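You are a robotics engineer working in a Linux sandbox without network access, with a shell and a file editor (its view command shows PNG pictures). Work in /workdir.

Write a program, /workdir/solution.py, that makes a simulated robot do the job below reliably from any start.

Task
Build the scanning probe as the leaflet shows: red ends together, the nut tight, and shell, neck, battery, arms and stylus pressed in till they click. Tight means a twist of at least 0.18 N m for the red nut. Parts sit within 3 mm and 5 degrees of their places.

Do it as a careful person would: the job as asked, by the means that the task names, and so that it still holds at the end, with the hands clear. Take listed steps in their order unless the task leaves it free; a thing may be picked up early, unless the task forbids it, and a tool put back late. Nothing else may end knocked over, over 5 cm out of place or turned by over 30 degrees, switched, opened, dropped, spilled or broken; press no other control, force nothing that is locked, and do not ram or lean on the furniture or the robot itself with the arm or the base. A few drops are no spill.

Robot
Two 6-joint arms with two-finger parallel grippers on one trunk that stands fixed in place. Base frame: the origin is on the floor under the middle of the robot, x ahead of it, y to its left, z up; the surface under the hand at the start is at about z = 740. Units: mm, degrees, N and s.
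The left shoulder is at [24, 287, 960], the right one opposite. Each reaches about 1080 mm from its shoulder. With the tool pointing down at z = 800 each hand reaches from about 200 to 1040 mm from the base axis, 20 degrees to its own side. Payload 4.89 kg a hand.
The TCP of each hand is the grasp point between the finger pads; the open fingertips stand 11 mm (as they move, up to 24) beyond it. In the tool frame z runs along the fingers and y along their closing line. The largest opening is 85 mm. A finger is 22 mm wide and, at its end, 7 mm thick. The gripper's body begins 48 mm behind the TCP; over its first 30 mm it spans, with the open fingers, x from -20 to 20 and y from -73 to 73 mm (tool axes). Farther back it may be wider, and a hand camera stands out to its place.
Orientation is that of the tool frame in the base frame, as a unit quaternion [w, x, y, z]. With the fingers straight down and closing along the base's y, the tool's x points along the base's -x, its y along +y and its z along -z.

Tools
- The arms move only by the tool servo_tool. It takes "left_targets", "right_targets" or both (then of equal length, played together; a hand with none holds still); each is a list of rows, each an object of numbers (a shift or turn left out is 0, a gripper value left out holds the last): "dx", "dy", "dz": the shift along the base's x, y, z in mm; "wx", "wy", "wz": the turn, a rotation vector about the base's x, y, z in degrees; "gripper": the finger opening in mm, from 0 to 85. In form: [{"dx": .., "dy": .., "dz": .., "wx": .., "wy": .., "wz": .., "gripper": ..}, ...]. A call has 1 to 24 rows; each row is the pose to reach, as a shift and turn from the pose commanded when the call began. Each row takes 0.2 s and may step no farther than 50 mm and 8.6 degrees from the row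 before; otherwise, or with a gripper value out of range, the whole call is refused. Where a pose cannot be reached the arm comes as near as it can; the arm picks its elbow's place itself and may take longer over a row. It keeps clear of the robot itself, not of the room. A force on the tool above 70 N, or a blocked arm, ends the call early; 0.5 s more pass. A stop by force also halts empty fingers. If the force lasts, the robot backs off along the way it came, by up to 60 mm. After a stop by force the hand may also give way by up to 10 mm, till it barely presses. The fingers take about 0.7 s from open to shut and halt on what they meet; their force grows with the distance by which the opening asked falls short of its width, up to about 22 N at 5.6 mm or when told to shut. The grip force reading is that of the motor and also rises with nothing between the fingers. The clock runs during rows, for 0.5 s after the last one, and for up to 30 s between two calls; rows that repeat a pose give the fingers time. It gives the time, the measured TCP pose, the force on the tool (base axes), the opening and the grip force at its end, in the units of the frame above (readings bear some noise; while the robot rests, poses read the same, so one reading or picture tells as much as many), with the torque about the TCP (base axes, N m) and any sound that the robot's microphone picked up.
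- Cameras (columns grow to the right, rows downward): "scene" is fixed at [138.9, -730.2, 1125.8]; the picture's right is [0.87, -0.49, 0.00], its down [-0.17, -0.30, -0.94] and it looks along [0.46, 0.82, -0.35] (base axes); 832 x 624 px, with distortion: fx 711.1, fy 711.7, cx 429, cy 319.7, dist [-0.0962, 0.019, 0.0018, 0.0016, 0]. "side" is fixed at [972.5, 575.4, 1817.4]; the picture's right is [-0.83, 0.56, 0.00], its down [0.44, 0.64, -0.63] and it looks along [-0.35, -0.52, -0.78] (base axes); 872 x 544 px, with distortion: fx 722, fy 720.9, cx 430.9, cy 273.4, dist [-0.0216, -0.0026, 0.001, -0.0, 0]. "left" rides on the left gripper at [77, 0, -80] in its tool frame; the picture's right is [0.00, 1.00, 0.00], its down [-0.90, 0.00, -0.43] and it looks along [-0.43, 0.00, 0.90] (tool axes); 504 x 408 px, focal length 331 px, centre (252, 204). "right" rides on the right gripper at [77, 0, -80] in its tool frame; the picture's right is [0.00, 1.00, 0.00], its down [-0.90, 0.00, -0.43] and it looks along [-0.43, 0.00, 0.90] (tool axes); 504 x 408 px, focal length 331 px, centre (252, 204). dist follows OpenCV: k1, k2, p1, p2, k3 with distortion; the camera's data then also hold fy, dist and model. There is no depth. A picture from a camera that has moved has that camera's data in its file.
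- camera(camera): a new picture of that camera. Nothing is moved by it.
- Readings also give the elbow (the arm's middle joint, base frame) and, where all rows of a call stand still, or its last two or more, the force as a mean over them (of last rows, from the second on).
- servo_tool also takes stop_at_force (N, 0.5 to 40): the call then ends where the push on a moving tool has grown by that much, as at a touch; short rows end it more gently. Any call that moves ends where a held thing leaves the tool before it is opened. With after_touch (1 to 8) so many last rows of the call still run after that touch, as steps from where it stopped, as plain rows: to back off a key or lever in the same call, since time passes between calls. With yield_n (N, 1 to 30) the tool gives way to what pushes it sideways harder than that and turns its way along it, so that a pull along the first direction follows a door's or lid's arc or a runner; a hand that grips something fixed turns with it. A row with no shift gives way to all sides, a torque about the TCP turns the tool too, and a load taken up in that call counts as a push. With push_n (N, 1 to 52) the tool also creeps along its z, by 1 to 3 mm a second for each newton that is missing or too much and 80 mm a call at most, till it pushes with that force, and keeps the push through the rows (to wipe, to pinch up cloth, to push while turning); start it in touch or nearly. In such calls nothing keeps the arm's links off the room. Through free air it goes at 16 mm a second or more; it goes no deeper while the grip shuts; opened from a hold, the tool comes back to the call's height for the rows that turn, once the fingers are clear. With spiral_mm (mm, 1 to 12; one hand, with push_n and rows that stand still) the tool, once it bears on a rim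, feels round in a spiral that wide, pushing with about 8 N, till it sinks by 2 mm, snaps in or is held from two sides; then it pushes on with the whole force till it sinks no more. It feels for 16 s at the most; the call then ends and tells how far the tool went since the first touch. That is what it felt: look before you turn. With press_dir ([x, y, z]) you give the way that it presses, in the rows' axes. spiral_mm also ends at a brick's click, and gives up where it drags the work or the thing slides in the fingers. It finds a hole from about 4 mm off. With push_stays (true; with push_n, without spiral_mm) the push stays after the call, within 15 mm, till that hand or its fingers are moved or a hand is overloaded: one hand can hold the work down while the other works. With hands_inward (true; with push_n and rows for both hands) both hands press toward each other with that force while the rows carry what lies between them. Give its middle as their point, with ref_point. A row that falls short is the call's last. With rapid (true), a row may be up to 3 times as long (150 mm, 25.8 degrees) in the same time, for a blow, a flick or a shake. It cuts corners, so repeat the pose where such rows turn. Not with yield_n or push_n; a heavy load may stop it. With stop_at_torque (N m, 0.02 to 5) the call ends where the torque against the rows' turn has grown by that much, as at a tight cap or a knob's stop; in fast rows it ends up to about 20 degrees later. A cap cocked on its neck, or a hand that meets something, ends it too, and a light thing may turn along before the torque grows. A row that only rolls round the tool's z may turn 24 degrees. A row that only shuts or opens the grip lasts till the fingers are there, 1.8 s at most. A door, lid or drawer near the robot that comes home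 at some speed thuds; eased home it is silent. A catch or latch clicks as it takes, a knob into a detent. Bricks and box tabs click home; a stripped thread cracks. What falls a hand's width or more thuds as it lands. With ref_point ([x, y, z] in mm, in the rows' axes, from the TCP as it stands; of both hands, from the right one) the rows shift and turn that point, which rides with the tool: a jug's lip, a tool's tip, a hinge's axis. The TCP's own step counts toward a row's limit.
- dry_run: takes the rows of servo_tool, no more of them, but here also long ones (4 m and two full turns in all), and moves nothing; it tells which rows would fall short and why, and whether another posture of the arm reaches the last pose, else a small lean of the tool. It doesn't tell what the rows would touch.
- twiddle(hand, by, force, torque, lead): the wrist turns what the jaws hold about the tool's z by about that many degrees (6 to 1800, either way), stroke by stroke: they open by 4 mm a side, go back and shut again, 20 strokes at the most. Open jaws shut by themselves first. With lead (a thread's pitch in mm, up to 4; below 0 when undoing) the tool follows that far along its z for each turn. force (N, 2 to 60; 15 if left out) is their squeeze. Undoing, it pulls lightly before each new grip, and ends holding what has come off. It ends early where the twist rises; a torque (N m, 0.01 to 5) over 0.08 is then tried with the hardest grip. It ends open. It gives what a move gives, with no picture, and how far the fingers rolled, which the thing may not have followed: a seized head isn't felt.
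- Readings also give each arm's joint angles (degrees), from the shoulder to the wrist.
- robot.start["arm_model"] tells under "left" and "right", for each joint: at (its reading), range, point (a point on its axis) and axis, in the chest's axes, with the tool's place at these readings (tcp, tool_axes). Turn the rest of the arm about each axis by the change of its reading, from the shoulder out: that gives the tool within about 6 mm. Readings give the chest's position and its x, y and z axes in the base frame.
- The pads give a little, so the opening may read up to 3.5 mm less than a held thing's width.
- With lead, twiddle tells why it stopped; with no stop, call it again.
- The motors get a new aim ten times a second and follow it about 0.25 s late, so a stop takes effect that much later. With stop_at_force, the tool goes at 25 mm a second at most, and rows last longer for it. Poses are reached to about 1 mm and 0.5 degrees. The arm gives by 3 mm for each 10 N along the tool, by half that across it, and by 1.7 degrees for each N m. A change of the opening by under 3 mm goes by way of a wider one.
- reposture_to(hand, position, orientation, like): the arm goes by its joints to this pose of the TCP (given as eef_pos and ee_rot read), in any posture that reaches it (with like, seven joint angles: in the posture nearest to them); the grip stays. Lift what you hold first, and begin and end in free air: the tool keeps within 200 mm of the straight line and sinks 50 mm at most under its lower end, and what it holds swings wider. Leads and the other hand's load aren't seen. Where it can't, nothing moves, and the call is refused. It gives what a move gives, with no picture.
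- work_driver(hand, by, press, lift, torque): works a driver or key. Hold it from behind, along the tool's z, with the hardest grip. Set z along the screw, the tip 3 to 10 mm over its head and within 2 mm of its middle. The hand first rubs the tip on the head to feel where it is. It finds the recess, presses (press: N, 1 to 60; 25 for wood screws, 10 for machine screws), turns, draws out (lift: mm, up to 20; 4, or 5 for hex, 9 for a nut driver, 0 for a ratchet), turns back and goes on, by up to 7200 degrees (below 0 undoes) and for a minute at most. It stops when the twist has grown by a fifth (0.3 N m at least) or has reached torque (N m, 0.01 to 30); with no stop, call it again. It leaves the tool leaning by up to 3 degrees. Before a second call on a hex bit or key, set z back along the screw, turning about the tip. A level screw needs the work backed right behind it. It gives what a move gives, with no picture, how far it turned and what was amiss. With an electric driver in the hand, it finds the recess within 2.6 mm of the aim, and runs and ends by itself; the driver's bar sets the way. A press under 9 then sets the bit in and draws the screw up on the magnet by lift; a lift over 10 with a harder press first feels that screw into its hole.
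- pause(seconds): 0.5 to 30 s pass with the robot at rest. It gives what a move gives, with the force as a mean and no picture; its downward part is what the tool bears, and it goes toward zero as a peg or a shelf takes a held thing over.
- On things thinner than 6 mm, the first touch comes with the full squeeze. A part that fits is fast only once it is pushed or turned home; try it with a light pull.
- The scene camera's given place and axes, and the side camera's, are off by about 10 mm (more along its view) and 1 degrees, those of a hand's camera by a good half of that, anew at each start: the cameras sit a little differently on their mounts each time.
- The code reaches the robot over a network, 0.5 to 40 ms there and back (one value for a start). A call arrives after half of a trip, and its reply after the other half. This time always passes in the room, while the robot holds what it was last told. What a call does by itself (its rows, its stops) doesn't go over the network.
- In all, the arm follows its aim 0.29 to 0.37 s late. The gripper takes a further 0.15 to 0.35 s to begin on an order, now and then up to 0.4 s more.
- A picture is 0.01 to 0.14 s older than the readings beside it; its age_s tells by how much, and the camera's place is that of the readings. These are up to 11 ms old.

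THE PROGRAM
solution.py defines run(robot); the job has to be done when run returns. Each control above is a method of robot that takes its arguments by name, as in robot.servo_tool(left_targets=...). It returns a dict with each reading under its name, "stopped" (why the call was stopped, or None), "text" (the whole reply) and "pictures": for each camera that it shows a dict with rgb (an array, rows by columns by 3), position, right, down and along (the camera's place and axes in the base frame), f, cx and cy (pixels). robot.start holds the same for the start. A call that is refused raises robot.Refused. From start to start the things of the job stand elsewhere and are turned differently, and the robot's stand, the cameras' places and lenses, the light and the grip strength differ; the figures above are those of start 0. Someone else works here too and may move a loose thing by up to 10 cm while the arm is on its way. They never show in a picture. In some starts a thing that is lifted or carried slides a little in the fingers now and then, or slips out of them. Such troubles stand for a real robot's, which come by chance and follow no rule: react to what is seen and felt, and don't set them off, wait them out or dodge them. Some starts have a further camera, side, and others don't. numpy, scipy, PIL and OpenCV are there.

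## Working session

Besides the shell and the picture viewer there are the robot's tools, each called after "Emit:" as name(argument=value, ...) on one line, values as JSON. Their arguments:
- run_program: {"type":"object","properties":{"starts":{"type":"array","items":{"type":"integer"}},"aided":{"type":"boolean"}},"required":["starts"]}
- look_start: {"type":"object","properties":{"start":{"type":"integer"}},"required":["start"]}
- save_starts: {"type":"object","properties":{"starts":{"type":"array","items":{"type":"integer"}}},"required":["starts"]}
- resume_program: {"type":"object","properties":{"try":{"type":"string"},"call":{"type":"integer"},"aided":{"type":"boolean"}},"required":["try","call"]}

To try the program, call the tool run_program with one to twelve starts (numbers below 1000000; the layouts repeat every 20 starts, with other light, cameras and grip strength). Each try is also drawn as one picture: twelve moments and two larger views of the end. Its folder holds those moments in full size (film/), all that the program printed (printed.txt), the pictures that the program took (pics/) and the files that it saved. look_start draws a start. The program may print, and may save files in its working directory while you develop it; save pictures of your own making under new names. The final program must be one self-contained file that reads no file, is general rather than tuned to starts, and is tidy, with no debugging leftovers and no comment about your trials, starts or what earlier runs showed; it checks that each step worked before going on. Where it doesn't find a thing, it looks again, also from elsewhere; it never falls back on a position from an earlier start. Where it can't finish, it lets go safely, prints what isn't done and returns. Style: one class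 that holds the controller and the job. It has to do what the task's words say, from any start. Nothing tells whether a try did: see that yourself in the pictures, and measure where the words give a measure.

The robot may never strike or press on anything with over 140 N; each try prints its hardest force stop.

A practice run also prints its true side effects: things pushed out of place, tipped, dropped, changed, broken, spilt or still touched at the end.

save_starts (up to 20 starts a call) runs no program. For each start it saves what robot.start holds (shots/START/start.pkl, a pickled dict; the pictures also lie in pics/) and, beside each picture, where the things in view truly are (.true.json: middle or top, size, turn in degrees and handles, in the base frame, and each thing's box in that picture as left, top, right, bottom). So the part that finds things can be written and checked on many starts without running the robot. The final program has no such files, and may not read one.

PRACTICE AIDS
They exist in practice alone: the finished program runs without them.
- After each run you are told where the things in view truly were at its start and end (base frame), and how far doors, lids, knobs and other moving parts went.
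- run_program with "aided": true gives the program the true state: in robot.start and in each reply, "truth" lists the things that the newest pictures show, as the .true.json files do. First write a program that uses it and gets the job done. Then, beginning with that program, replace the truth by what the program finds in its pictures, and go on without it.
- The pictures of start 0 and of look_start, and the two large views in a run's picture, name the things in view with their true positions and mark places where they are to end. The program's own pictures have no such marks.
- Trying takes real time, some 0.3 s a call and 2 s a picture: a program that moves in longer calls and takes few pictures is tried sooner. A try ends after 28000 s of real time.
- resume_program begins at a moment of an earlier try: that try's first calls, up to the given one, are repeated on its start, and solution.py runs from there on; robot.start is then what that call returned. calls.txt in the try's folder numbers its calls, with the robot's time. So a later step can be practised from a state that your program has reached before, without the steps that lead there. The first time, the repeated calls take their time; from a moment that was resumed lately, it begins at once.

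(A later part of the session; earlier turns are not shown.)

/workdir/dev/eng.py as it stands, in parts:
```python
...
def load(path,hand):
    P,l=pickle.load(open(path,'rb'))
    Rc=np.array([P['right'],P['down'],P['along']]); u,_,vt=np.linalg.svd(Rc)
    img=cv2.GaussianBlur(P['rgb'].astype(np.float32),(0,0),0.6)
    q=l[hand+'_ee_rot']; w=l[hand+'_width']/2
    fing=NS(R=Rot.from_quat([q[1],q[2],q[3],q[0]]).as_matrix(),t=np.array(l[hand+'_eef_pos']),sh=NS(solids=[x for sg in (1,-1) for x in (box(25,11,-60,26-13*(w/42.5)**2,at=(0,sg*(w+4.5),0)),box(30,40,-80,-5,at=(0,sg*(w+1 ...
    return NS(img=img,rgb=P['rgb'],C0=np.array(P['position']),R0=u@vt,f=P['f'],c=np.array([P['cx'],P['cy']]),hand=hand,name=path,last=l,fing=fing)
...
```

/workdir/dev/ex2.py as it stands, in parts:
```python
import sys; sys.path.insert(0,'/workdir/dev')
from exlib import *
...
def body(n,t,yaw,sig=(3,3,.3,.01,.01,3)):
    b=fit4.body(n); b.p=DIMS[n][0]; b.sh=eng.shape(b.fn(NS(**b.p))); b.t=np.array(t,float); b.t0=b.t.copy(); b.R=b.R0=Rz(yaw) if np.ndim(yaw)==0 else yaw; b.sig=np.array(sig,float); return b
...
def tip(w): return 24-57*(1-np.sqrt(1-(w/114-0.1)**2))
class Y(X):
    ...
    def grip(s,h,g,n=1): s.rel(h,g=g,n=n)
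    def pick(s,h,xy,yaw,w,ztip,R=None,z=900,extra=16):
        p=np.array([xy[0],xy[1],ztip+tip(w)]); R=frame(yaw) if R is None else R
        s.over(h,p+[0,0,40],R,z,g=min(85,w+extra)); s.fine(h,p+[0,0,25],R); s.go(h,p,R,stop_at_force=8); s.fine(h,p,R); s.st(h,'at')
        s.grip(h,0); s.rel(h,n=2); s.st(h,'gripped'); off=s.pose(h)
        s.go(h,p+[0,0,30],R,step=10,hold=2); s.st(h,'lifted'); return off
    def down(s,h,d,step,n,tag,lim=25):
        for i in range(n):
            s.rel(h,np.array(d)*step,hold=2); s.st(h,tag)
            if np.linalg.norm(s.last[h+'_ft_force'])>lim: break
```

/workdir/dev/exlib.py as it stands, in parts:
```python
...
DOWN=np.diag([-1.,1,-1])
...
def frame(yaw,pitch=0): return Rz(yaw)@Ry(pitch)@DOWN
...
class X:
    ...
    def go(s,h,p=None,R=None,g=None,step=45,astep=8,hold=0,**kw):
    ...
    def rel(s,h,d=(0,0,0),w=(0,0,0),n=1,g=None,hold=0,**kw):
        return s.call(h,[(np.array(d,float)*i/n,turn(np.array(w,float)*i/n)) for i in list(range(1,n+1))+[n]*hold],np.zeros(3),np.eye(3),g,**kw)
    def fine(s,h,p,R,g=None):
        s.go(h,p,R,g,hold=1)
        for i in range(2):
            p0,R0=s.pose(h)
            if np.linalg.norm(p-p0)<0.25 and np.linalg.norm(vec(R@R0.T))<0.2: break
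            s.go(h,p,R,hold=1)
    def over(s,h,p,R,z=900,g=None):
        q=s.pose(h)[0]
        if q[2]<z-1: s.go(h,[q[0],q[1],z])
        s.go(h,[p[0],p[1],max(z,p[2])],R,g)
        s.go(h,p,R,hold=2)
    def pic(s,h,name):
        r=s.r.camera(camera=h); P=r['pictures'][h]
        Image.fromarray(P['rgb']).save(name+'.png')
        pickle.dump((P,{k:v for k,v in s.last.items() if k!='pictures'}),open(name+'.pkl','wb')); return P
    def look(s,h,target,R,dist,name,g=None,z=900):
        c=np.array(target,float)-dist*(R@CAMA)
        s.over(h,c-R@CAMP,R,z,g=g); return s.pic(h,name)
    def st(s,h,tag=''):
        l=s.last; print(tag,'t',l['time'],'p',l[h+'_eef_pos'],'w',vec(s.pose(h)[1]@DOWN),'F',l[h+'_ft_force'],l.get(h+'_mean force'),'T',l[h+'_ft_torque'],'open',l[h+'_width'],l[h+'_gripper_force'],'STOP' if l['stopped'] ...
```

```bash
cd /workdir; ls runs/002_start0 runs/002_start0/pics runs/006_start0 pics; cat runs/006_start0/printed.txt | tail -40; python3 -c "
import pickle,numpy as np
K,D=pickle.load(open('dev/dims.pkl','rb'))
for n,(p,R,t) in D.items(): print(n,{a:round(float(x),2) for a,x in p.items()})
"
```

```text
pics:

runs/002_start0:
calls.txt
film
film.png
leaf_00.pkl
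leaf_00.png
leaf_01.pkl
leaf_01.png
leaf_02.pkl
leaf_02.png
leaf_03.pkl
leaf_03.png
leaf_10.pkl
leaf_10.png
leaf_11.pkl
leaf_11.png
leaf_12.pkl
leaf_12.png
leaf_13.pkl
leaf_13.png
leaf_20.pkl
leaf_20.png
leaf_21.pkl
leaf_21.png
leaf_22.pkl
leaf_22.png
leaf_23.pkl
leaf_23.png
leaf_all.pkl
leaf_all.png
pics
printed.txt
solution.py

runs/002_start0/pics:
000_left.json
000_left.png
000_right.json
000_right.png
000_scene.json
000_scene.png
000_side.json
000_side.png
002_left.json
002_left.png
005_right.json
005_right.png
008_right.json
008_right.png
010_right.json
010_right.png
012_right.json
012_right.png
015_right.json
015_right.png
017_right.json
017_right.png
020_right.json
020_right.png
022_right.json
022_right.png
024_right.json
024_right.png
027_right.json
027_right.png
029_right.json
029_right.png
031_right.json
031_right.png
034_right.json
034_right.png

runs/006_start0:
b0.pkl
b0.png
b1.pkl
b1.png
board_above.pkl
board_above.png
board_in.pkl
board_in.png
calls.txt
cam_above.pkl
cam_above.png
cam_in.pkl
cam_in.png
film
film.png
laser_above.pkl
laser_above.png
laser_in.pkl
laser_in.png
mods.pkl
mods.png
pics
printed.txt
shell_above.pkl
shell_above.png
shell_in.pkl
shell_in.png
shell_on.pkl
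shell_on.png
shell_pressed.pkl
shell_pressed.png
solution.py
rest t 101.8 p [420.5, 22.7, 797.0] w [ -0.25  -0.25 -89.84] F [0.0, 0.5, -0.7] [0.03, 0.18, 0.14] T [0.01, 0.01, 0.01] open 22.3 21.2 
at t 117.0 p [752.1, -20.1, 775.5] w [ -0.25   0.25 -83.1 ] F [-0.5, 0.0, 0.3] None T [-0.02, -0.01, 0.0] open 45.9 0.1 
gripped t 120.0 p [752.3, -20.1, 775.4] w [ -0.13   0.   -83.11] F [0.0, 0.3, 0.0] [-0.1, 0.05, -0.08] T [-0.02, 0.0, -0.04] open 30.0 21.7 
lifted t 121.6 p [751.8, -20.9, 805.3] w [ -0.25  -0.13 -82.62] F [0.8, -0.5, -0.1] [0.35, 0.19, -0.51] T [0.02, 0.01, 0.02] open 30.0 21.8 
cam above, aim [419.95 -62.81 796.24] t 129.8 p [419.3, -63.2, 806.9] w [  0.13  -0.13 -90.16] F [0.1, -0.3, 0.0] None T [0.04, -0.02, 0.0] open 30.0 21.9 
down t 132.2 p [420.1, -62.2, 796.5] w [  0.13  -0.13 -90.16] F [0.7, 0.5, -0.4] None T [-0.02, -0.01, 0.0] open 30.0 21.5 STOP
rest t 133.4 p [420.1, -62.2, 796.5] w [  0.13  -0.13 -90.16] F [0.3, 0.1, -0.2] [0.34, -0.23, 0.4] T [-0.02, 0.02, -0.02] open 30.0 21.9 
fit base [419.87 -20.82 740.24] [ 0. -0. -0.] -89.96
at t 155.2 p [404.5, 194.9, 775.6] w [  -0.      0.28 -119.84] F [-0.2, -0.8, -0.2] None T [0.0, -0.02, -0.01] open 72.2 0.0 
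gripped t 158.4 p [404.4, 194.9, 775.6] w [   0.14    0.28 -119.84] F [-0.4, 0.2, 2.9] [-0.08, 0.16, 3.21] T [-0.31, 0.15, -0.08] open 56.0 21.7 
lifted t 160.0 p [403.1, 195.7, 804.3] w [  -0.28   -0.   -120.25] F [0.0, 0.7, -0.5] [0.01, -0.27, -0.79] T [0.01, 0.01, -0.02] open 56.0 21.4 
shell above, aim [419.87 -20.82 790.46] t 167.8 p [419.2, -20.6, 833.4] w [  0.13   0.38 -90.32] F [-0.7, 0.6, -1.0] None T [-0.01, -0.02, 0.01] open 56.0 22.0 
   NOTE 174.1 ['heard: snap']
down t 174.1 p [420.0, -20.9, 791.3] w [  0.13   0.13 -89.84] F [0.4, 0.3, 0.2] None T [0.07, 0.11, -0.01] open 56.0 22.0 STOP
rest t 175.3 p [420.0, -20.9, 791.3] w [  0.13   0.13 -89.84] F [-0.1, 0.9, 0.6] [0.35, -0.26, 0.09] T [0.1, 0.15, 0.0] open 56.0 22.1 
press t 176.8 p [420.1, -20.9, 791.3] w [  0.13   0.25 -89.84] F [0.1, 0.3, 2.7] [0.46, -0.26, 1.56] T [0.1, 0.18, -0.01] open 56.0 21.6 
press t 178.1 p [420.1, -20.9, 791.3] w [  0.13   0.25 -89.84] F [0.6, -0.6, 3.5] [-0.12, 0.33, 2.71] T [0.07, 0.18, 0.0] open 56.0 22.0 
press t 179.3 p [420.2, -20.9, 791.3] w [  0.     0.25 -89.84] F [-0.1, 1.7, 7.6] [-0.32, 1.21, 7.42] T [0.09, 0.23, -0.04] open 56.0 21.9 
press t 180.6 p [420.2, -20.9, 791.3] w [  0.     0.25 -89.84] F [-0.8, 0.9, 8.1] [-0.33, 1.56, 7.53] T [0.1, 0.29, 0.05] open 56.0 21.6 
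press t 181.9 p [420.2, -20.9, 791.2] w [  0.     0.25 -89.84] F [-1.3, 0.9, 10.2] [-1.44, 1.68, 10.44] T [0.15, 0.25, -0.01] open 56.0 21.9 
press t 183.1 p [420.2, -20.9, 791.2] w [  0.     0.13 -89.84] F [-1.8, 2.9, 15.0] [-2.57, 2.44, 14.82] T [0.13, 0.24, -0.01] open 56.0 22.3 
press t 184.4 p [420.1, -20.9, 791.1] w [  0.13   0.13 -89.84] F [-3.6, 2.8, 18.4] [-2.96, 2.99, 17.08] T [0.09, 0.26, 0.03] open 56.0 21.5 
press t 185.7 p [420.1, -20.9, 791.1] w [  0.13   0.   -89.84] F [-3.9, 3.2, 20.6] [-3.51, 3.34, 19.46] T [0.11, 0.16, 0.0] open 56.0 21.8 
press t 186.9 p [420.2, -20.9, 791.1] w [  0.13   0.   -89.84] F [-3.4, 4.3, 20.4] [-3.48, 3.6, 19.75] T [0.07, 0.19, -0.01] open 56.0 21.5 
press t 188.2 p [420.0, -20.9, 790.2] w [  0.13  -0.13 -89.84] F [-3.4, 4.0, 20.2] [-3.66, 3.22, 21.08] T [0.06, 0.15, -0.03] open 56.0 21.6 
press t 189.4 p [420.4, -21.3, 789.1] w [  0.13  -0.13 -89.84] F [-3.9, 3.3, 21.1] [-4.25, 3.67, 21.11] T [0.05, 0.13, -0.02] open 56.0 21.2 
press t 190.7 p [420.3, -21.3, 788.0] w [  0.13  -0.13 -89.84] F [-2.9, 4.4, 22.5] [-3.66, 3.13, 21.11] T [0.06, 0.13, -0.03] open 56.0 21.6 
press t 192.0 p [420.2, -21.5, 787.1] w [  0.13  -0.13 -89.84] F [-4.5, 3.4, 19.8] [-4.01, 3.28, 20.61] T [0.04, 0.14, -0.03] open 56.0 21.9 
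press t 193.2 p [420.1, -21.6, 786.3] w [  0.13  -0.13 -89.84] F [-4.0, 2.9, 21.3] [-4.16, 3.33, 21.22] T [0.05, 0.09, 0.03] open 56.0 21.8 
   SHORT left [419.87 -20.82 850.46] [419.3 -20.2 841.5] [37.2, 22.9, 0.0, 110.2, 133.3, 90.1, -52.7]
push t 200.9 p [420.0, -20.5, 829.0] w [  0.13  -0.25 -89.84] F [-1.1, 0.8, 6.4] [-1.42, 1.26, 7.25] T [0.0, 0.01, -0.04] open 0.3 12.5 
push t 202.1 p [420.0, -20.5, 829.0] w [  0.13  -0.38 -89.92] F [-2.4, 2.5, 13.5] [-2.05, 2.13, 12.43] T [-0.06, 0.02, 0.0] open 0.3 11.7 
push t 203.4 p [420.1, -20.5, 828.9] w [  0.    -0.51 -89.92] F [-4.1, 3.1, 17.6] [-3.1, 3.68, 17.37] T [-0.04, 0.09, -0.02] open 0.3 12.2 
push t 204.7 p [420.1, -20.5, 828.8] w [  0.    -0.51 -89.92] F [-4.0, 5.1, 23.0] [-3.9, 4.46, 21.87] T [-0.07, 0.09, -0.01] open 0.3 12.2 
push t 205.9 p [420.2, -20.5, 828.8] w [ -0.13  -0.38 -89.92] F [-7.9, 7.0, 28.7] [-7.15, 7.14, 27.33] T [-0.04, 0.2, -0.04] open 0.3 12.1 
push t 207.2 p [420.1, -20.5, 828.7] w [  0.    -0.64 -89.84] F [-5.5, 5.6, 29.4] [-5.87, 6.82, 29.76] T [-0.09, 0.15, -0.05] open 0.3 11.7 
push t 208.4 p [420.1, -20.5, 828.7] w [  0.    -0.76 -89.84] F [-7.3, 7.0, 34.0] [-7.01, 7.9, 34.34] T [-0.12, 0.15, -0.05] open 0.3 11.7 
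push t 209.7 p [420.2, -20.5, 828.6] w [ -0.13  -0.76 -90.  ] F [-8.3, 7.6, 38.9] [-7.76, 8.7, 39.69] T [-0.16, 0.18, -0.06] open 0.3 12.4 
push t 211.0 p [420.2, -20.5, 828.6] w [ -0.13  -0.89 -90.  ] F [-8.5, 9.2, 44.4] [-8.44, 9.94, 44.08] T [-0.16, 0.2, -0.08] open 0.3 12.2 
   SHORT left [419.87 -20.82 870.46] [420.1 -20.2 850.6] [37.2, 22.1, 0.0, 109.7, 132.0, 90.1, -52.7]
hub {'w': 45.53, 'h': 22.28, 'hole': 11.68, 'r': 4.31, 'hz': 10.84}
base {'L': 140.21, 'W': 56.21, 'cut': 3.41, 'c': 0.84, 'c0': 4.22, 'h': 16.49, 'L2': 131.18, 'W2': 47.06, 'h2': 21.52, 'c2': 1.49, 'c3': 0.66, 'c4': 0.1, 'ro': 14.64, 'ri': 11.54, 'rh': 28.13, 'rx': -42.96, 'sw': 10.8, 'sl': 40.96, 'sx': 0.01, 'sh': 30.33, 'swi': 6.59, 'sli': 36.28, 'qo': 36.93, 'qi': 32.62, 'qx': 42.07, 'qh': 28.02}
cam {'w': 30.0, 'h': 28.85, 'c': 1.47, 'r': 8.95, 'h2': 30.45}
arm {'pr': 3.89, 'a': 11.43, 'c': 0.65, 'r': 6.69, 'kr': 8.92, 'k': 1.68, 'c1': 0.57, 'b': 23.09, 'e': 70.89, 'd': 91.14, 'hr': 8.73, 'c2': 0.68, 'dr': 4.6, 'dz': 8.86, 'dx': 81.94}
stylus {'pr': 3.01, 'a': 9.6, 'c': 0.78, 'c2': 0.67, 'r': 8.14, 'b': 37.58, 'k': 43.98, 'kr': 2.82, 'sr': 1.64, 'br': 2.77, 'bx': 75.97}
shell {'L': 139.64, 'W': 55.42, 'h': 43.88, 'c': 2.12, 'c2': 0.12, 'c3': 0.93, 'qo': 34.47, 'qi': 29.61, 'qx': -32.56, 'qh': 51.53, 'bl': 54.97, 'bw': 40.69, 'bli': 50.96, 'bwi': 35.72, 'bx': 35.05, 'bh': 49.83, 'nl': 15.35, 'nw': 24.13, 'n0': 9.03, 'n1': 33.17, 'g1': 23.0, 'g2': 47.0, 'gw': 4.0, 'gl': 8.0, 'gh': 44.4, 'r': 3.64, 'hz': 21.38}
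battery {'L': 47.85, 'W': 34.07, 'cut': 3.12, 'c': 2.33, 'c0': 1.8, 'h': 26.94, 'e': 0.86, 'z0': 18.78, 'z1': 21.4, 'cut2': 3.12}
laser {'r': 10.82, 'h': 27.81, 'c': 1.74, 'r2': 10.63, 'h2': 30.31, 'c2': 0.09}
nut {'r': 13.57, 'z0': 5.51, 'h': 16.86, 'c': 1.01, 'ri': 4.22, 'r2': 8.36, 'c2': 0.92}
board {'t': 4.08, 'w': 33.73, 'h': 36.11, 'c': 0.62, 'pw': 39.72, 'pl': 47.89, 'ph': 4.93, 'c2': 0.98, 'sw': 11.23, 'sl': 41.43, 'sh': 13.68, 'e': 0.42, 'kw': 13.91, 'k0': 17.85, 'k1': 30.02}
neck {'w': 28.15, 'h': 10.87, 'c': 1.92, 'r': 14.32, 'h2': 64.74, 'c2': 1.64, 'q': 10.89, 'h3': 83.95, 'c3': 1.04, 'tr': 3.75, 'h4': 100.57, 'c4': 0.68}
```

View /workdir/start0/pics/000_scene.png

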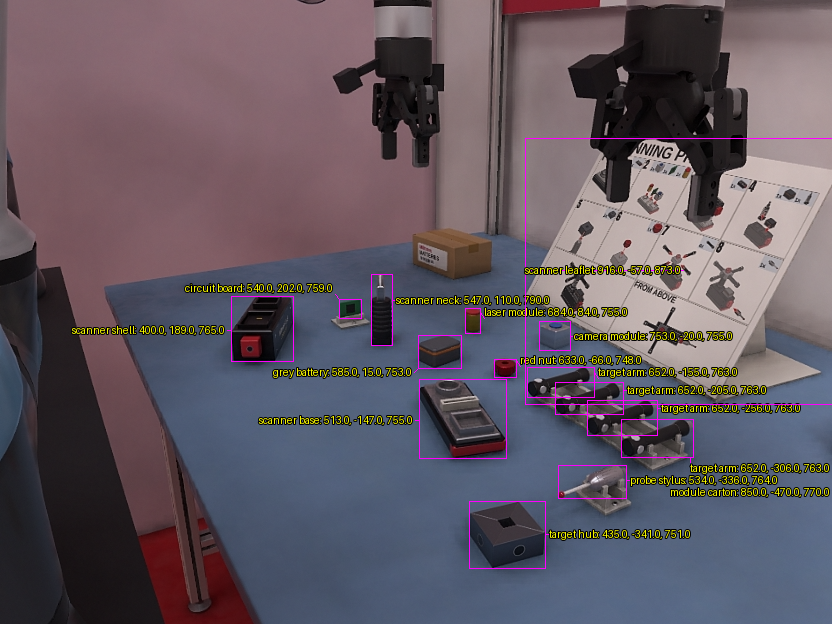

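```bash
cd /workdir; cat dev/mont.py dev/mont2.py; python3 dev/mont.py /tmp/leaf.png 4 1 2 runs/002_start0/leaf_0[0-3].png runs/002_start0/leaf_1[0-3].png runs/002_start0/leaf_2[0-3].png
```

```text
import sys
from PIL import Image, ImageDraw
# mont.py out ncol scale rot files...
out,nc,sc,rot=sys.argv[1],int(sys.argv[2]),float(sys.argv[3]),int(sys.argv[4]); fs=sys.argv[5:]
ims=[Image.open(f).convert('RGB').rotate(rot) for f in fs]
w,h=int(max(i.width for i in ims)*sc),int(max(i.height for i in ims)*sc)
im=Image.new('RGB',(w*nc,h*((len(ims)+nc-1)//nc))); d=ImageDraw.Draw(im)
for k,i in enumerate(ims):
    im.paste(i.resize((int(i.width*sc),int(i.height*sc)),Image.LANCZOS),((k%nc)*w,(k//nc)*h)); d.text(((k%nc)*w+3,(k//nc)*h+3),fs[k].split('/')[-1],fill='yellow')
im.save(out)
import sys, numpy as np
from PIL import Image, ImageDraw
# mont2.py out ncol scale crop gamma files...   (centre crop, rotated 180)
out,nc,sc,cr,gm=sys.argv[1],int(sys.argv[2]),float(sys.argv[3]),int(sys.argv[4]),float(sys.argv[5]); fs=sys.argv[6:]
ims=[Image.open(f).convert('RGB').rotate(180) for f in fs]
ims=[i.crop((252-cr,204-min(cr,204),252+cr,204+min(cr,204))) for i in ims]
ims=[Image.fromarray((255*(np.asarray(i)/255)**gm).astype('uint8')) for i in ims]
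w,h=int(ims[0].width*sc),int(ims[0].height*sc)
im=Image.new('RGB',(w*nc,h*((len(ims)+nc-1)//nc))); d=ImageDraw.Draw(im)
for k,i in enumerate(ims):
    im.paste(i.resize((w,h),Image.LANCZOS),((k%nc)*w,(k//nc)*h)); d.text(((k%nc)*w+3,(k//nc)*h+3),fs[k].split('/')[-1],fill='yellow')
im.save(out)
```

```bash
cd /workdir; python3 dev/mont.py /tmp/leaf.png 4 1 180 runs/002_start0/leaf_0[0-3].png runs/002_start0/leaf_1[0-3].png runs/002_start0/leaf_2[0-3].png
```

```text
(no output)
```

View /tmp/leaf.png

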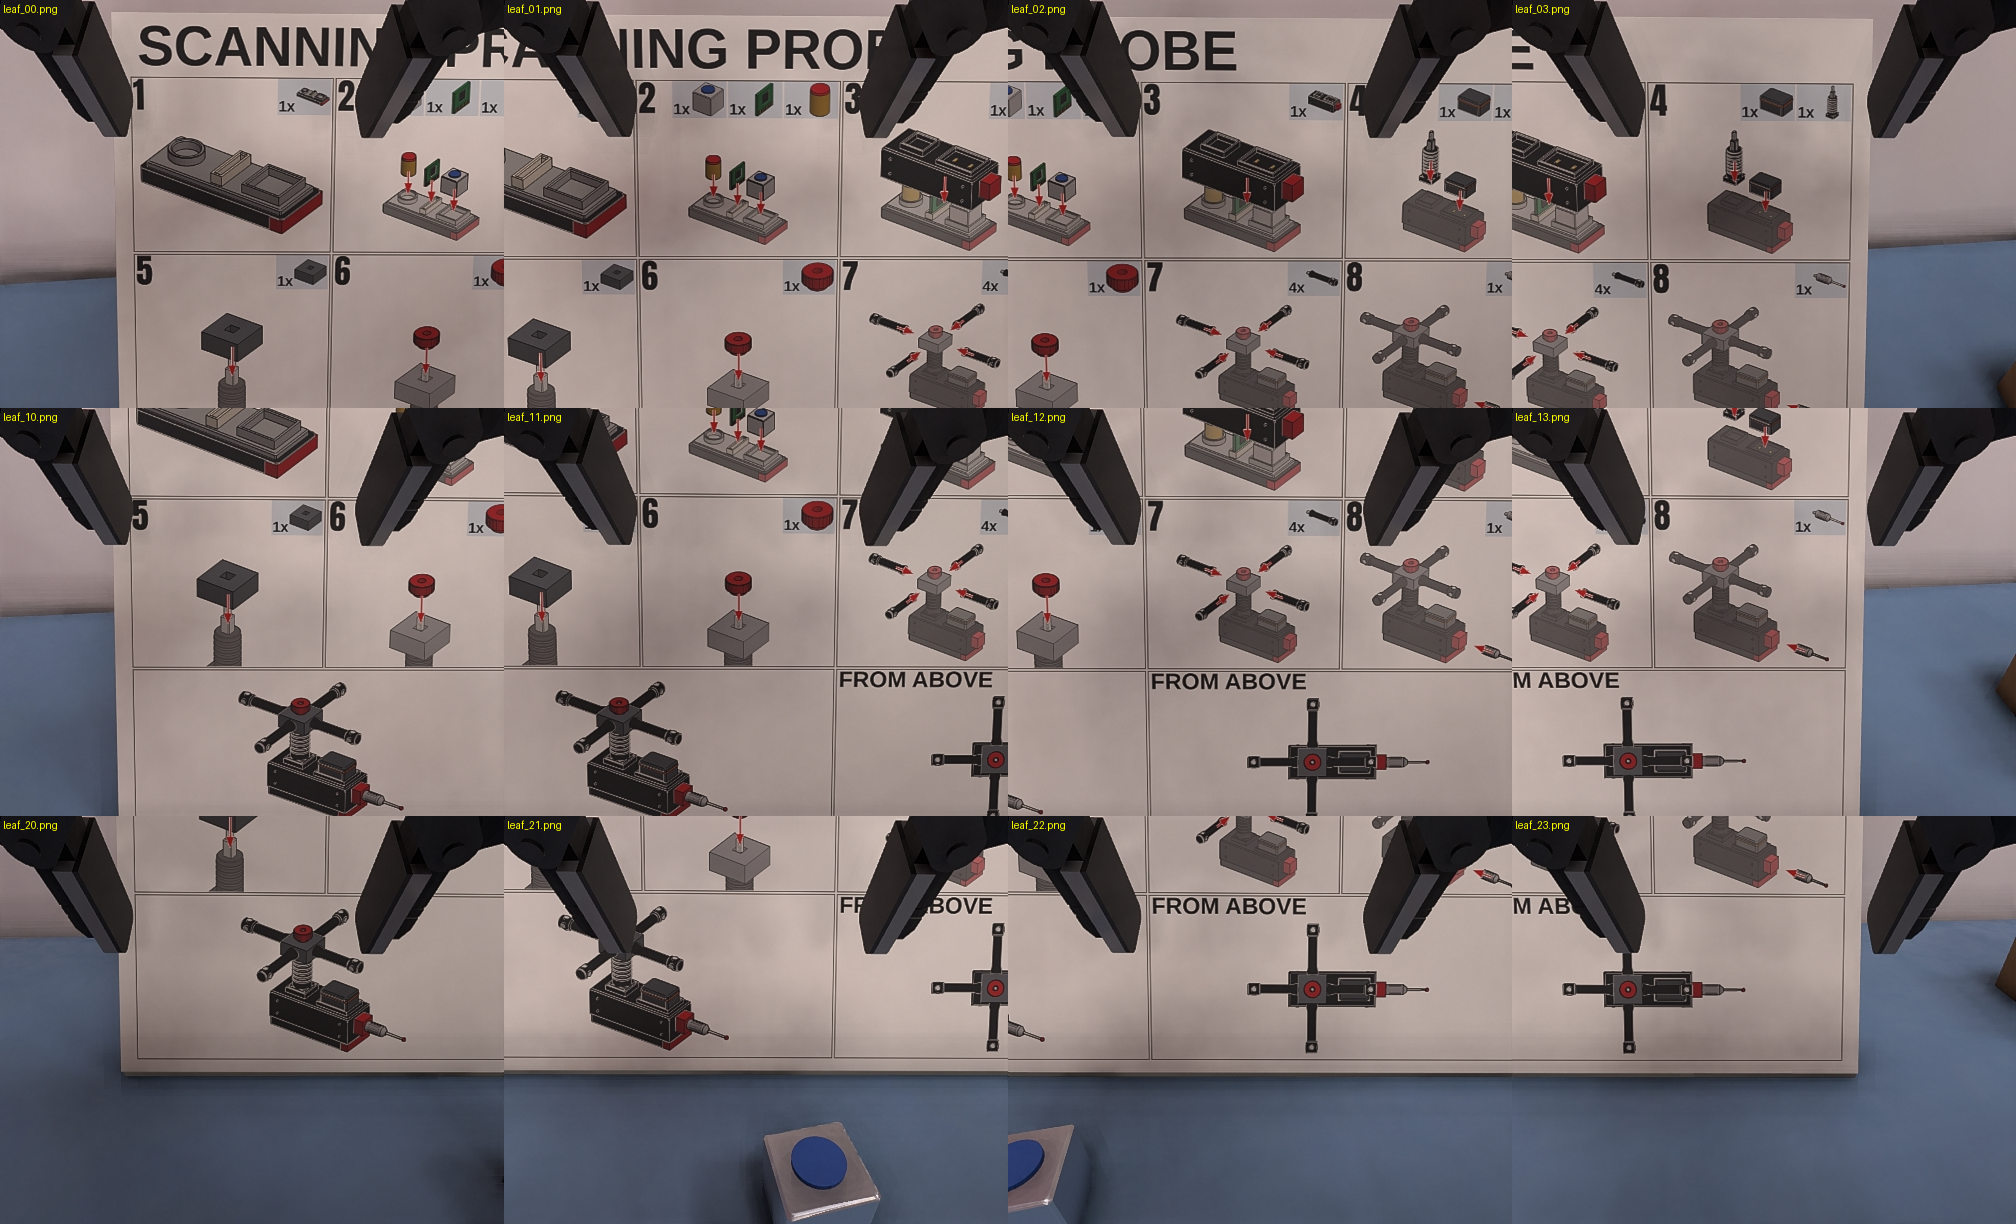

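```bash
cd /workdir; cat > solution.py <<'EOF'
import sys; sys.path.insert(0,'/workdir/dev')
from ex2 import *
def run(robot):
    x=Y(robot); L,Rr='left','right'
    b=body('base',[419.87,-20.82,740],-89.96); by=-89.96
    def put(h,name,lx,yaw,w,tipup,zseat,depth):
        p=b.t+b.R@[lx,0,0]; p[2]=740+zseat+tipup+tip(w); R=frame(yaw)
        x.over(h,p+[0,0,depth+15],R,z=960); x.fine(h,p+[0,0,depth+3],R); x.st(h,name+' above, aim '+str(p)); x.pic(h,name+'_above')
        x.go(h,p-[0,0,4],R,step=2,stop_at_force=6); x.st(h,'down'); x.rel(h,n=3); x.st(h,'rest'); x.pic(h,name+'_in'); return p,R
    x.pick(L,(584.82,14.79),10.38,34,750); p,R=put(L,'battery',35,by,34,10,60,6)
    x.down(L,[0,0,-1],1.5,8,'press',16); x.go(L,p); x.grip(L,50); x.go(L,p+[0,0,80])
    x.pick(L,(546.5,109.21),60.05-90,10.5,806,z=960); p,R=put(L,'neck',-32.6,by,10.5,66,60,7)
    x.down(L,[0,0,-1],1.5,8,'press',16); x.go(L,p); x.grip(L,30); x.go(L,p+[0,0,80])
    x.over(L,[500,300,1000],DOWN,z=1000)
    x.pick(Rr,(434.86,-341.22),170.93-90,46,745); p,R=put(Rr,'hub',-32.6,by+180,46,5,124,36)
    x.grip(Rr,64); x.go(Rr,p+[0,0,60])
    x.look(Rr,[420,11,860],frame(90,-10),150,'hub_on',g=85,z=960)
EOF
```

```text
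(no output)
```

Emit:
resume_program(try="006_start0", call=162)

```text
start 0: the program ran to its end; ended at 347 s after 97 calls; force stops 1, the hardest at 74 N; side effects: none; picture: runs/007_start0/film.png
truly, at the start (base frame, mm): scanner base middle [513.0, -147.0, 755.0], turned -105.0 degrees; laser module middle [684.0, 84.0, 755.0], turned 137.0 degrees; camera module middle [753.0, -20.0, 755.0], turned -173.0 degrees; circuit board middle [540.0, 202.0, 759.0], turned -90.0 degrees; target hub middle [435.0, -341.0, 751.0], turned 171.0 degrees; scanner shell middle [400.0, 189.0, 765.0], turned -120.0 degrees; scanner neck middle [547.0, 110.0, 790.0], turned 60.0 degrees; grey battery middle [585.0, 15.0, 753.0], turned 10.0 degrees; red nut middle [633.0, -66.0, 748.0], turned -150.0 degrees; probe stylus middle [534.0, -336.0, 764.0], turned -90.0 degrees; target arm middle [652.0, -155.0, 763.0], turned -90.0 degrees; target arm middle [652.0, -205.0, 763.0], turned -90.0 degrees; target arm middle [652.0, -256.0, 763.0], turned -90.0 degrees; target arm middle [652.0, -306.0, 763.0], turned -90.0 degrees; module carton middle [850.0, -470.0, 770.0], turned -95.0 degrees; scanner leaflet middle [916.0, -57.0, 873.0], turned -95.0 degrees
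truly, at the end (base frame, mm): scanner base middle [421.0, -30.0, 755.0], turned -90.0 degrees; laser module middle [421.0, 14.0, 776.0], turned 44.0 degrees; camera module middle [751.0, -20.0, 755.0], turned -173.0 degrees; circuit board middle [421.0, -29.0, 777.0], turned -90.0 degrees; target hub middle [420.0, 12.0, 875.0], turned 180.0 degrees; scanner shell middle [420.0, -31.0, 784.0], turned -90.0 degrees; scanner neck middle [420.0, 11.0, 850.0], turned 0.0 degrees; grey battery middle [420.0, -61.0, 819.0], turned -90.0 degrees; red nut middle [633.0, -66.0, 748.0], turned -150.0 degrees; probe stylus middle [534.0, -336.0, 764.0], turned -90.0 degrees; target arm middle [652.0, -155.0, 763.0], turned -90.0 degrees; target arm middle [652.0, -205.0, 763.0], turned -90.0 degrees; target arm middle [652.0, -256.0, 763.0], turned -90.0 degrees; target arm middle [652.0, -306.0, 763.0], turned -90.0 degrees; battery carton middle [830.0, 380.0, 770.0], turned -84.0 degrees
T left [419.85  11.78 970.  ] [419.   12.5 964.8] [34.2, 9.8, 0.0, 106.3, 116.5, 89.7, -55.5]
   NOTE 303.9 ['stops so far: 1, the hardest at 74 N']
   NOTE 307.0 ['stops so far: 1, the hardest at 74 N']
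   NOTE 308.3 ['stops so far: 1, the hardest at 74 N']
   NOTE 311.1 ['stops so far: 1, the hardest at 74 N']
   NOTE 312.8 ['stops so far: 1, the hardest at 74 N']
   NOTE 313.9 ['stops so far: 1, the hardest at 74 N']
   NOTE 315.0 ['stops so far: 1, the hardest at 74 N']
   NOTE 316.0 ['stops so far: 1, the hardest at 74 N']
   NOTE 317.7 ['stops so far: 1, the hardest at 74 N']
   NOTE 318.8 ['stops so far: 1, the hardest at 74 N']
   NOTE 319.8 ['stops so far: 1, the hardest at 74 N']
   NOTE 320.9 ['stops so far: 1, the hardest at 74 N']
at t 320.9 p [434.4, -341.6, 766.5] w [ 0.   -0.25 80.99] F [-0.1, 0.5, -0.3] None T [0.02, 0.01, 0.0] open 62.4 0.0 
   NOTE 322.8 ['stops so far: 1, the hardest at 74 N']
   NOTE 323.9 ['stops so far: 1, the hardest at 74 N']
gripped t 323.9 p [434.7, -341.6, 766.6] w [-0.12  0.   80.99] F [-0.3, -0.2, -0.4] [0.43, 0.17, -0.28] T [-0.01, -0.03, 0.03] open 46.0 21.8 
   NOTE 325.5 ['stops so far: 1, the hardest at 74 N']
lifted t 325.5 p [434.6, -341.6, 796.1] w [ 0.37  0.25 80.99] F [-0.2, 0.1, -0.7] [-0.07, 0.29, -0.96] T [-0.01, 0.0, -0.01] open 46.0 21.6 
   NOTE 327.0 ['stops so far: 1, the hardest at 74 N']
   NOTE 329.2 ['stops so far: 1, the hardest at 74 N']
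   NOTE 330.5 ['stops so far: 1, the hardest at 74 N']
   NOTE 331.6 ['stops so far: 1, the hardest at 74 N']
   NOTE 332.7 ['stops so far: 1, the hardest at 74 N']
   NOTE 333.7 ['stops so far: 1, the hardest at 74 N']
hub above, aim [419.85  11.78 890.31] t 333.7 p [419.5, 11.7, 930.1] w [-0.38 -0.25 90.4 ] F [1.3, 0.4, -1.4] None T [0.02, 0.01, 0.02] open 46.0 21.8 
   NOTE 338.6 ['stops so far: 1, the hardest at 74 N']
   NOTE 339.8 ['stops so far: 1, the hardest at 74 N']
down t 339.8 p [420.5, 11.6, 891.2] w [ 0.13  0.   89.92] F [0.1, -0.1, 0.4] None T [-0.01, -0.06, 0.01] open 46.0 22.1 STOP
   NOTE 341.0 ['stops so far: 1, the hardest at 74 N']
rest t 341.0 p [420.5, 11.6, 891.2] w [ 0.13  0.   89.92] F [-0.5, 0.1, -0.6] [-0.07, 0.14, 0.2] T [0.0, 0.0, 0.01] open 46.0 22.2 
   NOTE 342.5 ['stops so far: 1, the hardest at 74 N']
   NOTE 343.6 ['stops so far: 1, the hardest at 74 N']
   NOTE 344.5 ['stops so far: 1, the hardest at 74 N']
   NOTE 345.5 ['stops so far: 1, the hardest at 74 N']
   NOTE 346.8 ['stops so far: 1, the hardest at 74 N']
```

```bash
cd /workdir; grep -v "stops so far" runs/007_start0/printed.txt | head -70; head -5 runs/007_start0/calls.txt; sed -n 155,185p runs/007_start0/calls.txt | cut -c1-250
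```

```text
at t 231.9 p [584.6, 14.7, 772.5] w [ 0.23 -0.23 10.44] F [-0.6, -0.3, 0.1] None T [0.03, 0.0, -0.01] open 50.0 0.1 
gripped t 234.9 p [584.6, 14.6, 772.6] w [ 0.23 -0.23 10.44] F [-0.5, -0.1, 1.3] [0.22, -0.06, 0.1] T [0.0, -0.02, 0.02] open 34.1 21.1 
lifted t 236.8 p [586.1, 15.0, 803.2] w [-0.23  0.11 10.44] F [0.7, 0.2, -0.8] [-0.03, -0.12, -0.43] T [0.02, 0.01, 0.0] open 34.1 22.0 
battery above, aim [419.89 -55.82 832.87] t 246.4 p [420.8, -55.8, 842.1] w [  0.13   0.13 -89.6 ] F [1.4, 6.7, 17.9] None T [0.05, 0.05, -0.01] open 34.1 21.4 
down t 248.1 p [420.4, -57.5, 839.3] w [  0.25   0.   -89.84] F [2.0, 0.3, 0.8] None T [-0.01, -0.07, 0.02] open 34.1 21.5 STOP
rest t 249.4 p [419.6, -57.4, 839.5] w [  0.25   0.13 -90.  ] F [0.6, 0.5, 0.1] [0.89, -0.11, -0.07] T [0.0, -0.07, -0.01] open 34.1 21.1 
press t 250.8 p [419.2, -57.4, 839.4] w [  0.25  -0.   -90.08] F [2.4, -1.7, 1.6] [2.47, -0.77, 2.05] T [-0.06, -0.08, -0.06] open 34.1 21.5 
press t 252.1 p [419.4, -57.4, 839.3] w [  0.13  -0.   -90.08] F [0.6, 1.6, 7.2] [0.37, 1.29, 7.13] T [-0.05, -0.02, -0.04] open 34.1 21.7 
press t 253.4 p [419.4, -57.4, 839.3] w [  0.13  -0.   -90.08] F [-1.2, 1.8, 9.9] [-0.52, 2.2, 10.0] T [-0.04, -0.01, -0.02] open 34.1 22.0 
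press t 254.6 p [419.5, -57.5, 839.2] w [  0.13  -0.   -90.  ] F [-1.3, 3.1, 11.8] [-0.82, 2.34, 12.26] T [-0.02, -0.02, -0.03] open 34.1 21.4 
press t 255.9 p [419.5, -57.5, 839.2] w [  0.13  -0.   -90.  ] F [-1.5, 3.0, 17.1] [-2.08, 3.83, 16.67] T [0.0, 0.01, -0.04] open 34.1 21.3 
   SHORT left [419.89 -55.82 832.87] [419.6 -57.5 839. ] [40.0, 26.4, 0.0, 105.1, 131.6, 90.0, -50.0]
   SHORT left [419.89 -55.82 912.87] [419.5 -54.2 899.2] [39.8, 21.1, 0.0, 102.1, 122.9, 89.8, -50.3]
at t 272.9 p [546.8, 109.3, 829.2] w [ -0.12  -0.23 -30.02] F [-0.4, 0.2, 0.0] None T [-0.01, -0.03, 0.01] open 26.3 0.0 
gripped t 275.3 p [546.8, 109.3, 829.2] w [ -0.12  -0.23 -30.02] F [-0.6, 0.3, -0.3] [0.01, -0.01, -0.05] T [0.02, 0.0, -0.02] open 10.9 21.5 
lifted t 277.1 p [545.6, 109.9, 860.1] w [  0.     0.23 -30.02] F [0.8, -0.3, -1.1] [0.04, 0.23, -0.37] T [-0.01, -0.01, 0.02] open 10.9 22.1 
neck above, aim [419.85  11.78 890.  ] t 285.3 p [419.6, 11.8, 899.9] w [  0.13  -0.13 -90.16] F [0.4, -0.9, 0.0] None T [-0.03, 0.01, -0.04] open 10.9 21.4 
down t 287.4 p [419.2, 10.4, 894.7] w [ -0.13  -0.51 -89.68] F [1.0, -0.2, -0.8] None T [-0.01, -0.05, 0.0] open 10.9 21.8 STOP
rest t 288.6 p [419.7, 10.8, 895.0] w [ -0.51  -0.25 -89.68] F [0.0, -2.3, 0.9] [-0.01, -1.56, 0.25] T [-0.19, -0.03, -0.05] open 10.9 22.4 
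press t 290.2 p [419.2, 10.7, 895.0] w [ -0.25  -0.51 -89.68] F [0.8, -2.0, 2.2] [1.22, -1.78, 2.45] T [-0.15, -0.07, 0.02] open 10.9 21.7 
press t 291.5 p [419.2, 10.9, 894.8] w [ -0.38  -0.51 -89.68] F [-0.6, -2.9, 6.7] [0.15, -3.25, 6.78] T [-0.19, -0.08, -0.03] open 10.9 21.7 
press t 292.7 p [419.5, 11.2, 890.6] w [ -0.38  -0.25 -89.68] F [0.7, -1.6, -0.2] [0.56, -1.53, 0.62] T [-0.11, -0.06, -0.01] open 10.9 21.5 
press t 294.0 p [419.4, 11.7, 890.3] w [ -0.51  -0.51 -89.67] F [0.7, -2.6, 1.0] [0.73, -2.65, 1.53] T [-0.25, -0.05, -0.06] open 10.9 21.2 
press t 295.3 p [420.0, 11.9, 889.4] w [ -0.38  -0.25 -89.68] F [0.9, 0.1, 4.4] [0.79, 0.16, 4.86] T [-0.16, 0.0, -0.04] open 10.9 22.0 
press t 296.5 p [419.9, 12.0, 889.4] w [ -0.38  -0.38 -89.68] F [1.7, -1.0, 6.3] [1.44, -0.62, 7.01] T [-0.09, -0.01, -0.01] open 10.9 22.1 
press t 297.8 p [420.2, 11.9, 889.4] w [ -0.38  -0.25 -89.68] F [-1.3, 0.7, 12.6] [-1.04, 1.13, 12.62] T [-0.05, 0.09, -0.01] open 10.9 21.6 
press t 299.1 p [420.1, 12.0, 889.3] w [ -0.25  -0.38 -89.68] F [-0.4, -0.3, 14.2] [-0.31, 0.2, 14.37] T [-0.06, 0.05, -0.01] open 10.9 21.7 
   SHORT left [419.85  11.78 970.  ] [419.   12.5 964.8] [34.2, 9.8, 0.0, 106.3, 116.5, 89.7, -55.5]
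at t 320.9 p [434.4, -341.6, 766.5] w [ 0.   -0.25 80.99] F [-0.1, 0.5, -0.3] None T [0.02, 0.01, 0.0] open 62.4 0.0 
gripped t 323.9 p [434.7, -341.6, 766.6] w [-0.12  0.   80.99] F [-0.3, -0.2, -0.4] [0.43, 0.17, -0.28] T [-0.01, -0.03, 0.03] open 46.0 21.8 
lifted t 325.5 p [434.6, -341.6, 796.1] w [ 0.37  0.25 80.99] F [-0.2, 0.1, -0.7] [-0.07, 0.29, -0.96] T [-0.01, 0.0, -0.01] open 46.0 21.6 
hub above, aim [419.85  11.78 890.31] t 333.7 p [419.5, 11.7, 930.1] w [-0.38 -0.25 90.4 ] F [1.3, 0.4, -1.4] None T [0.02, 0.01, 0.02] open 46.0 21.8 
down t 339.8 p [420.5, 11.6, 891.2] w [ 0.13  0.   89.92] F [0.1, -0.1, 0.4] None T [-0.01, -0.06, 0.01] open 46.0 22.1 STOP
rest t 341.0 p [420.5, 11.6, 891.2] w [ 0.13  0.   89.92] F [-0.5, 0.1, -0.6] [-0.07, 0.14, 0.2] T [0.0, 0.0, 0.01] open 46.0 22.2 
1 2.5 s servo_tool
2 5.2 s servo_tool
3 6.8 s servo_tool
4 7.9 s servo_tool
5 9.0 s servo_tool
155 211.2 s servo_tool
156 212.5 s servo_tool
157 213.3 s servo_tool
158 214.2 s servo_tool
159 215.0 s servo_tool
160 218.5 s servo_tool
161 219.8 s servo_tool
162 219.8 s camera
163 220.7 s servo_tool
164 222.4 s servo_tool
165 223.8 s servo_tool
166 224.9 s servo_tool
167 226.0 s servo_tool
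168 227.0 s servo_tool
169 228.7 s servo_tool
170 229.8 s servo_tool
171 230.8 s servo_tool
172 231.9 s servo_tool
173 233.8 s servo_tool
174 234.9 s servo_tool
175 236.8 s servo_tool
176 238.2 s servo_tool
177 241.5 s servo_tool
178 243.2 s servo_tool
179 244.2 s servo_tool
180 245.3 s servo_tool
181 246.4 s servo_tool
182 246.4 s camera
183 248.1 s servo_tool
184 249.4 s servo_tool
185 249.4 s camera
```

View /workdir/runs/007_start0/film.png

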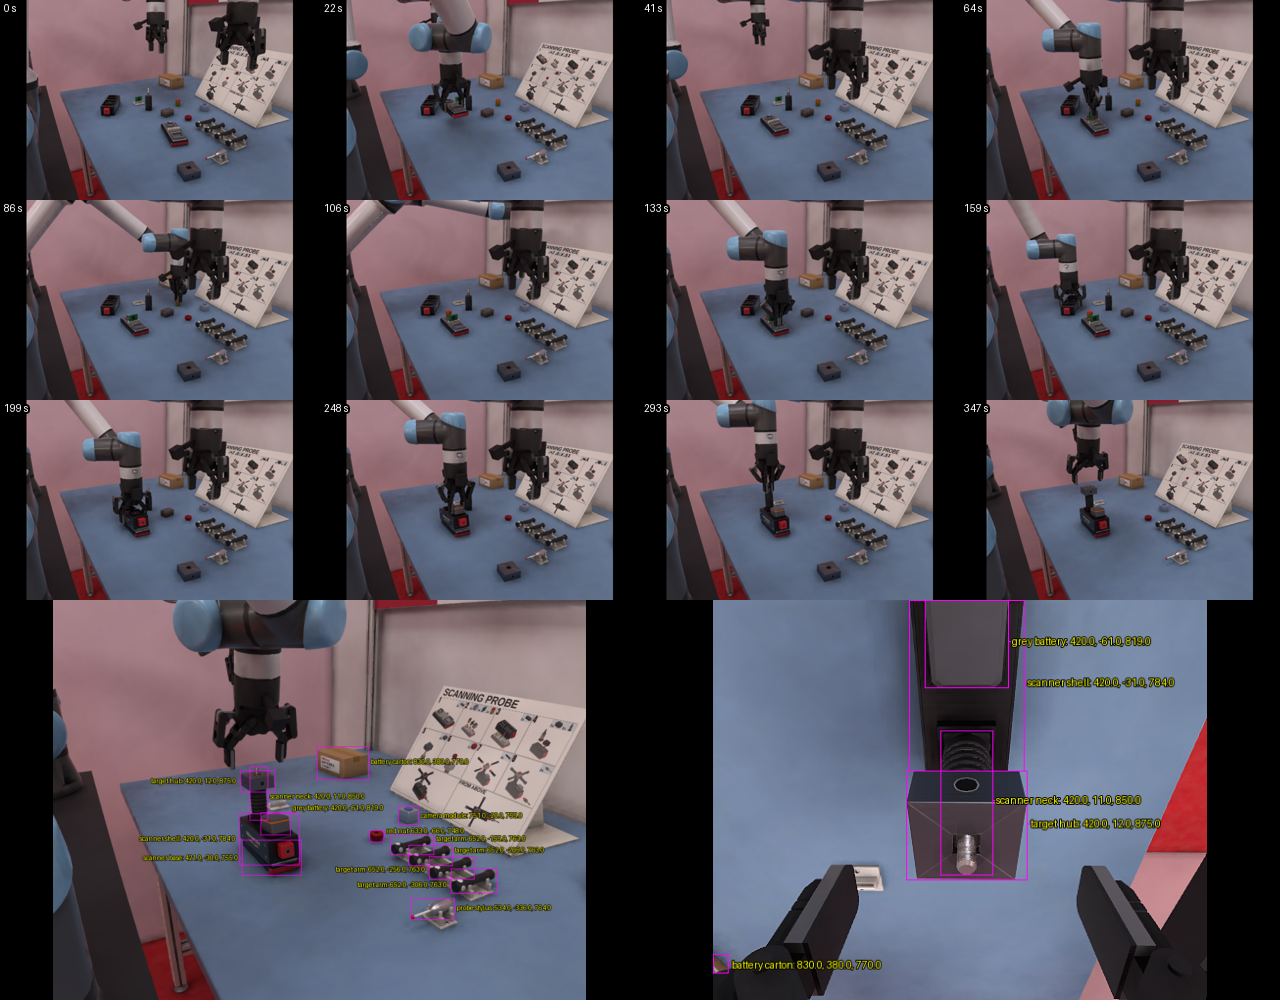

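```bash
cd /workdir; paste <(head -162 runs/006_start0/calls.txt) <(head -162 runs/007_start0/calls.txt) | awk '{d=$6-$2; if (d-p>0.15||p-d>0.15) print $0, d; p=d}'; ls runs/007_start0 runs/007_start0/film runs/007_start0/pics | head -80
```

```text
11 17.0 s servo_tool	11 16.8 s servo_tool -0.2
42 61.4 s servo_tool	42 61.4 s servo_tool 0
48 68.7 s servo_tool	48 67.7 s servo_tool -1
59 82.0 s servo_tool	59 80.8 s servo_tool -1.2
63 86.7 s servo_tool	63 85.2 s servo_tool -1.5
73 100.5 s servo_tool	73 98.7 s servo_tool -1.8
88 118.9 s servo_tool	88 118.8 s servo_tool -0.1
90 121.6 s servo_tool	90 121.0 s servo_tool -0.6
101 134.9 s servo_tool	101 136.9 s servo_tool 2
102 136.0 s servo_tool	102 139.6 s servo_tool 3.6
116 157.3 s servo_tool	116 160.6 s servo_tool 3.3
145 196.0 s servo_tool	145 198.8 s servo_tool 2.8
157 211.0 s servo_tool	157 213.3 s servo_tool 2.3
runs/007_start0:
battery_above.pkl
battery_above.png
battery_in.pkl
battery_in.png
calls.txt
film
film.png
hub_above.pkl
hub_above.png
hub_in.pkl
hub_in.png
hub_on.pkl
hub_on.png
neck_above.pkl
neck_above.png
neck_in.pkl
neck_in.png
pics
printed.txt
solution.py

runs/007_start0/film:
00_0s.png
01_22s.png
02_41s.png
03_64s.png
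04_86s.png
05_106s.png
06_133s.png
07_159s.png
08_199s.png
09_248s.png
10_293s.png
11_347s.png

runs/007_start0/pics:
193_left.json
193_left.png
215_left.json
215_left.png
219_left.json
219_left.png
249_left.json
249_left.png
252_left.json
252_left.png
288_right.json
288_right.png
292_right.json
292_right.png
299_right.json
299_right.png
```

View /workdir/runs/006_start0/film.png

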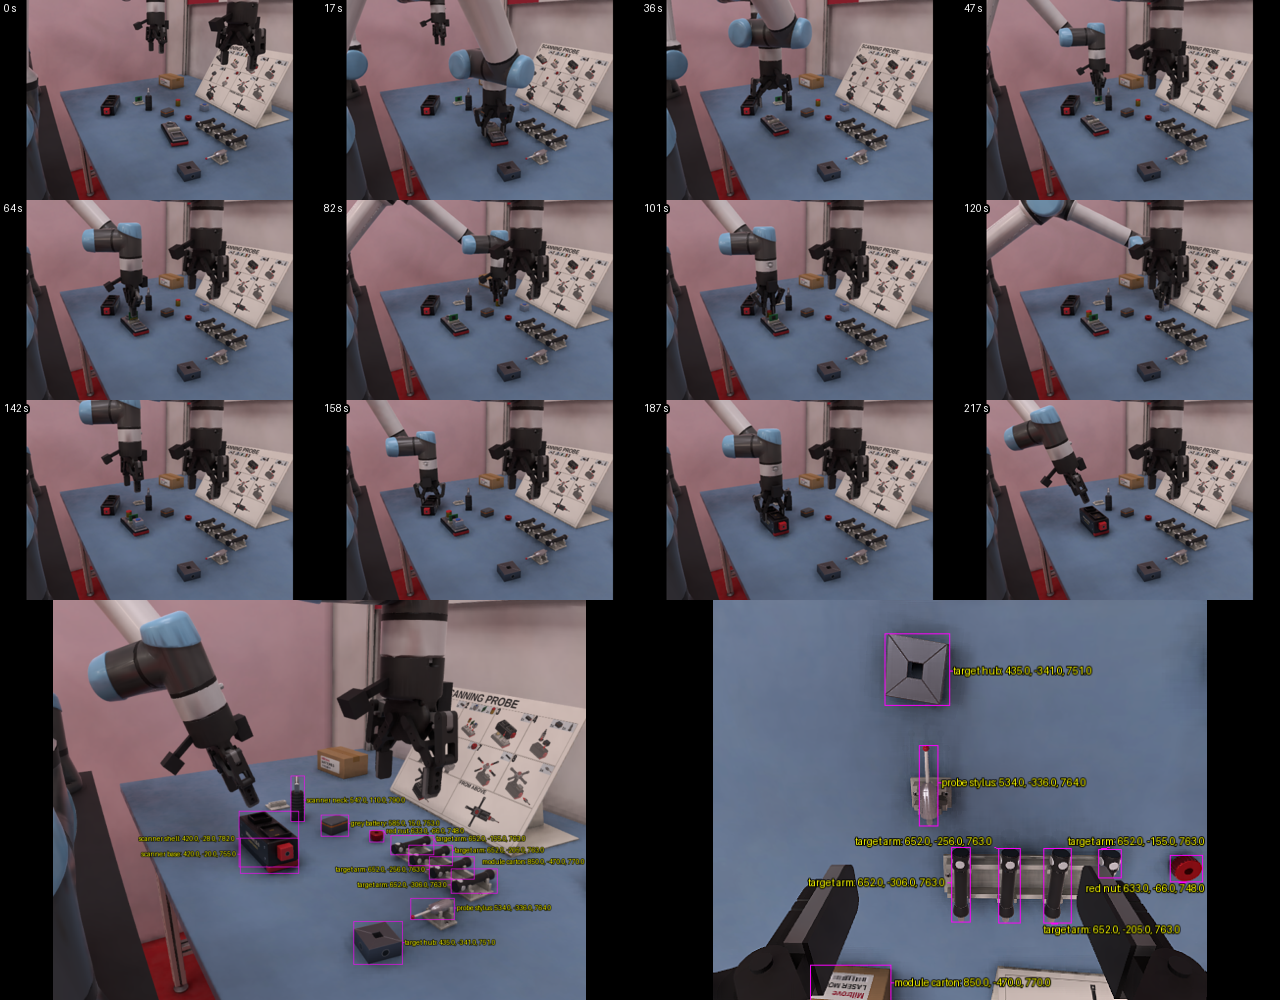

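```bash
cd /workdir; python3 dev/mont2.py /tmp/m.png 4 1.6 150 0.7 runs/004_start0/arm_[0-3].png runs/004_start0/stylus_[0-3].png
```

```text
(no output)
```

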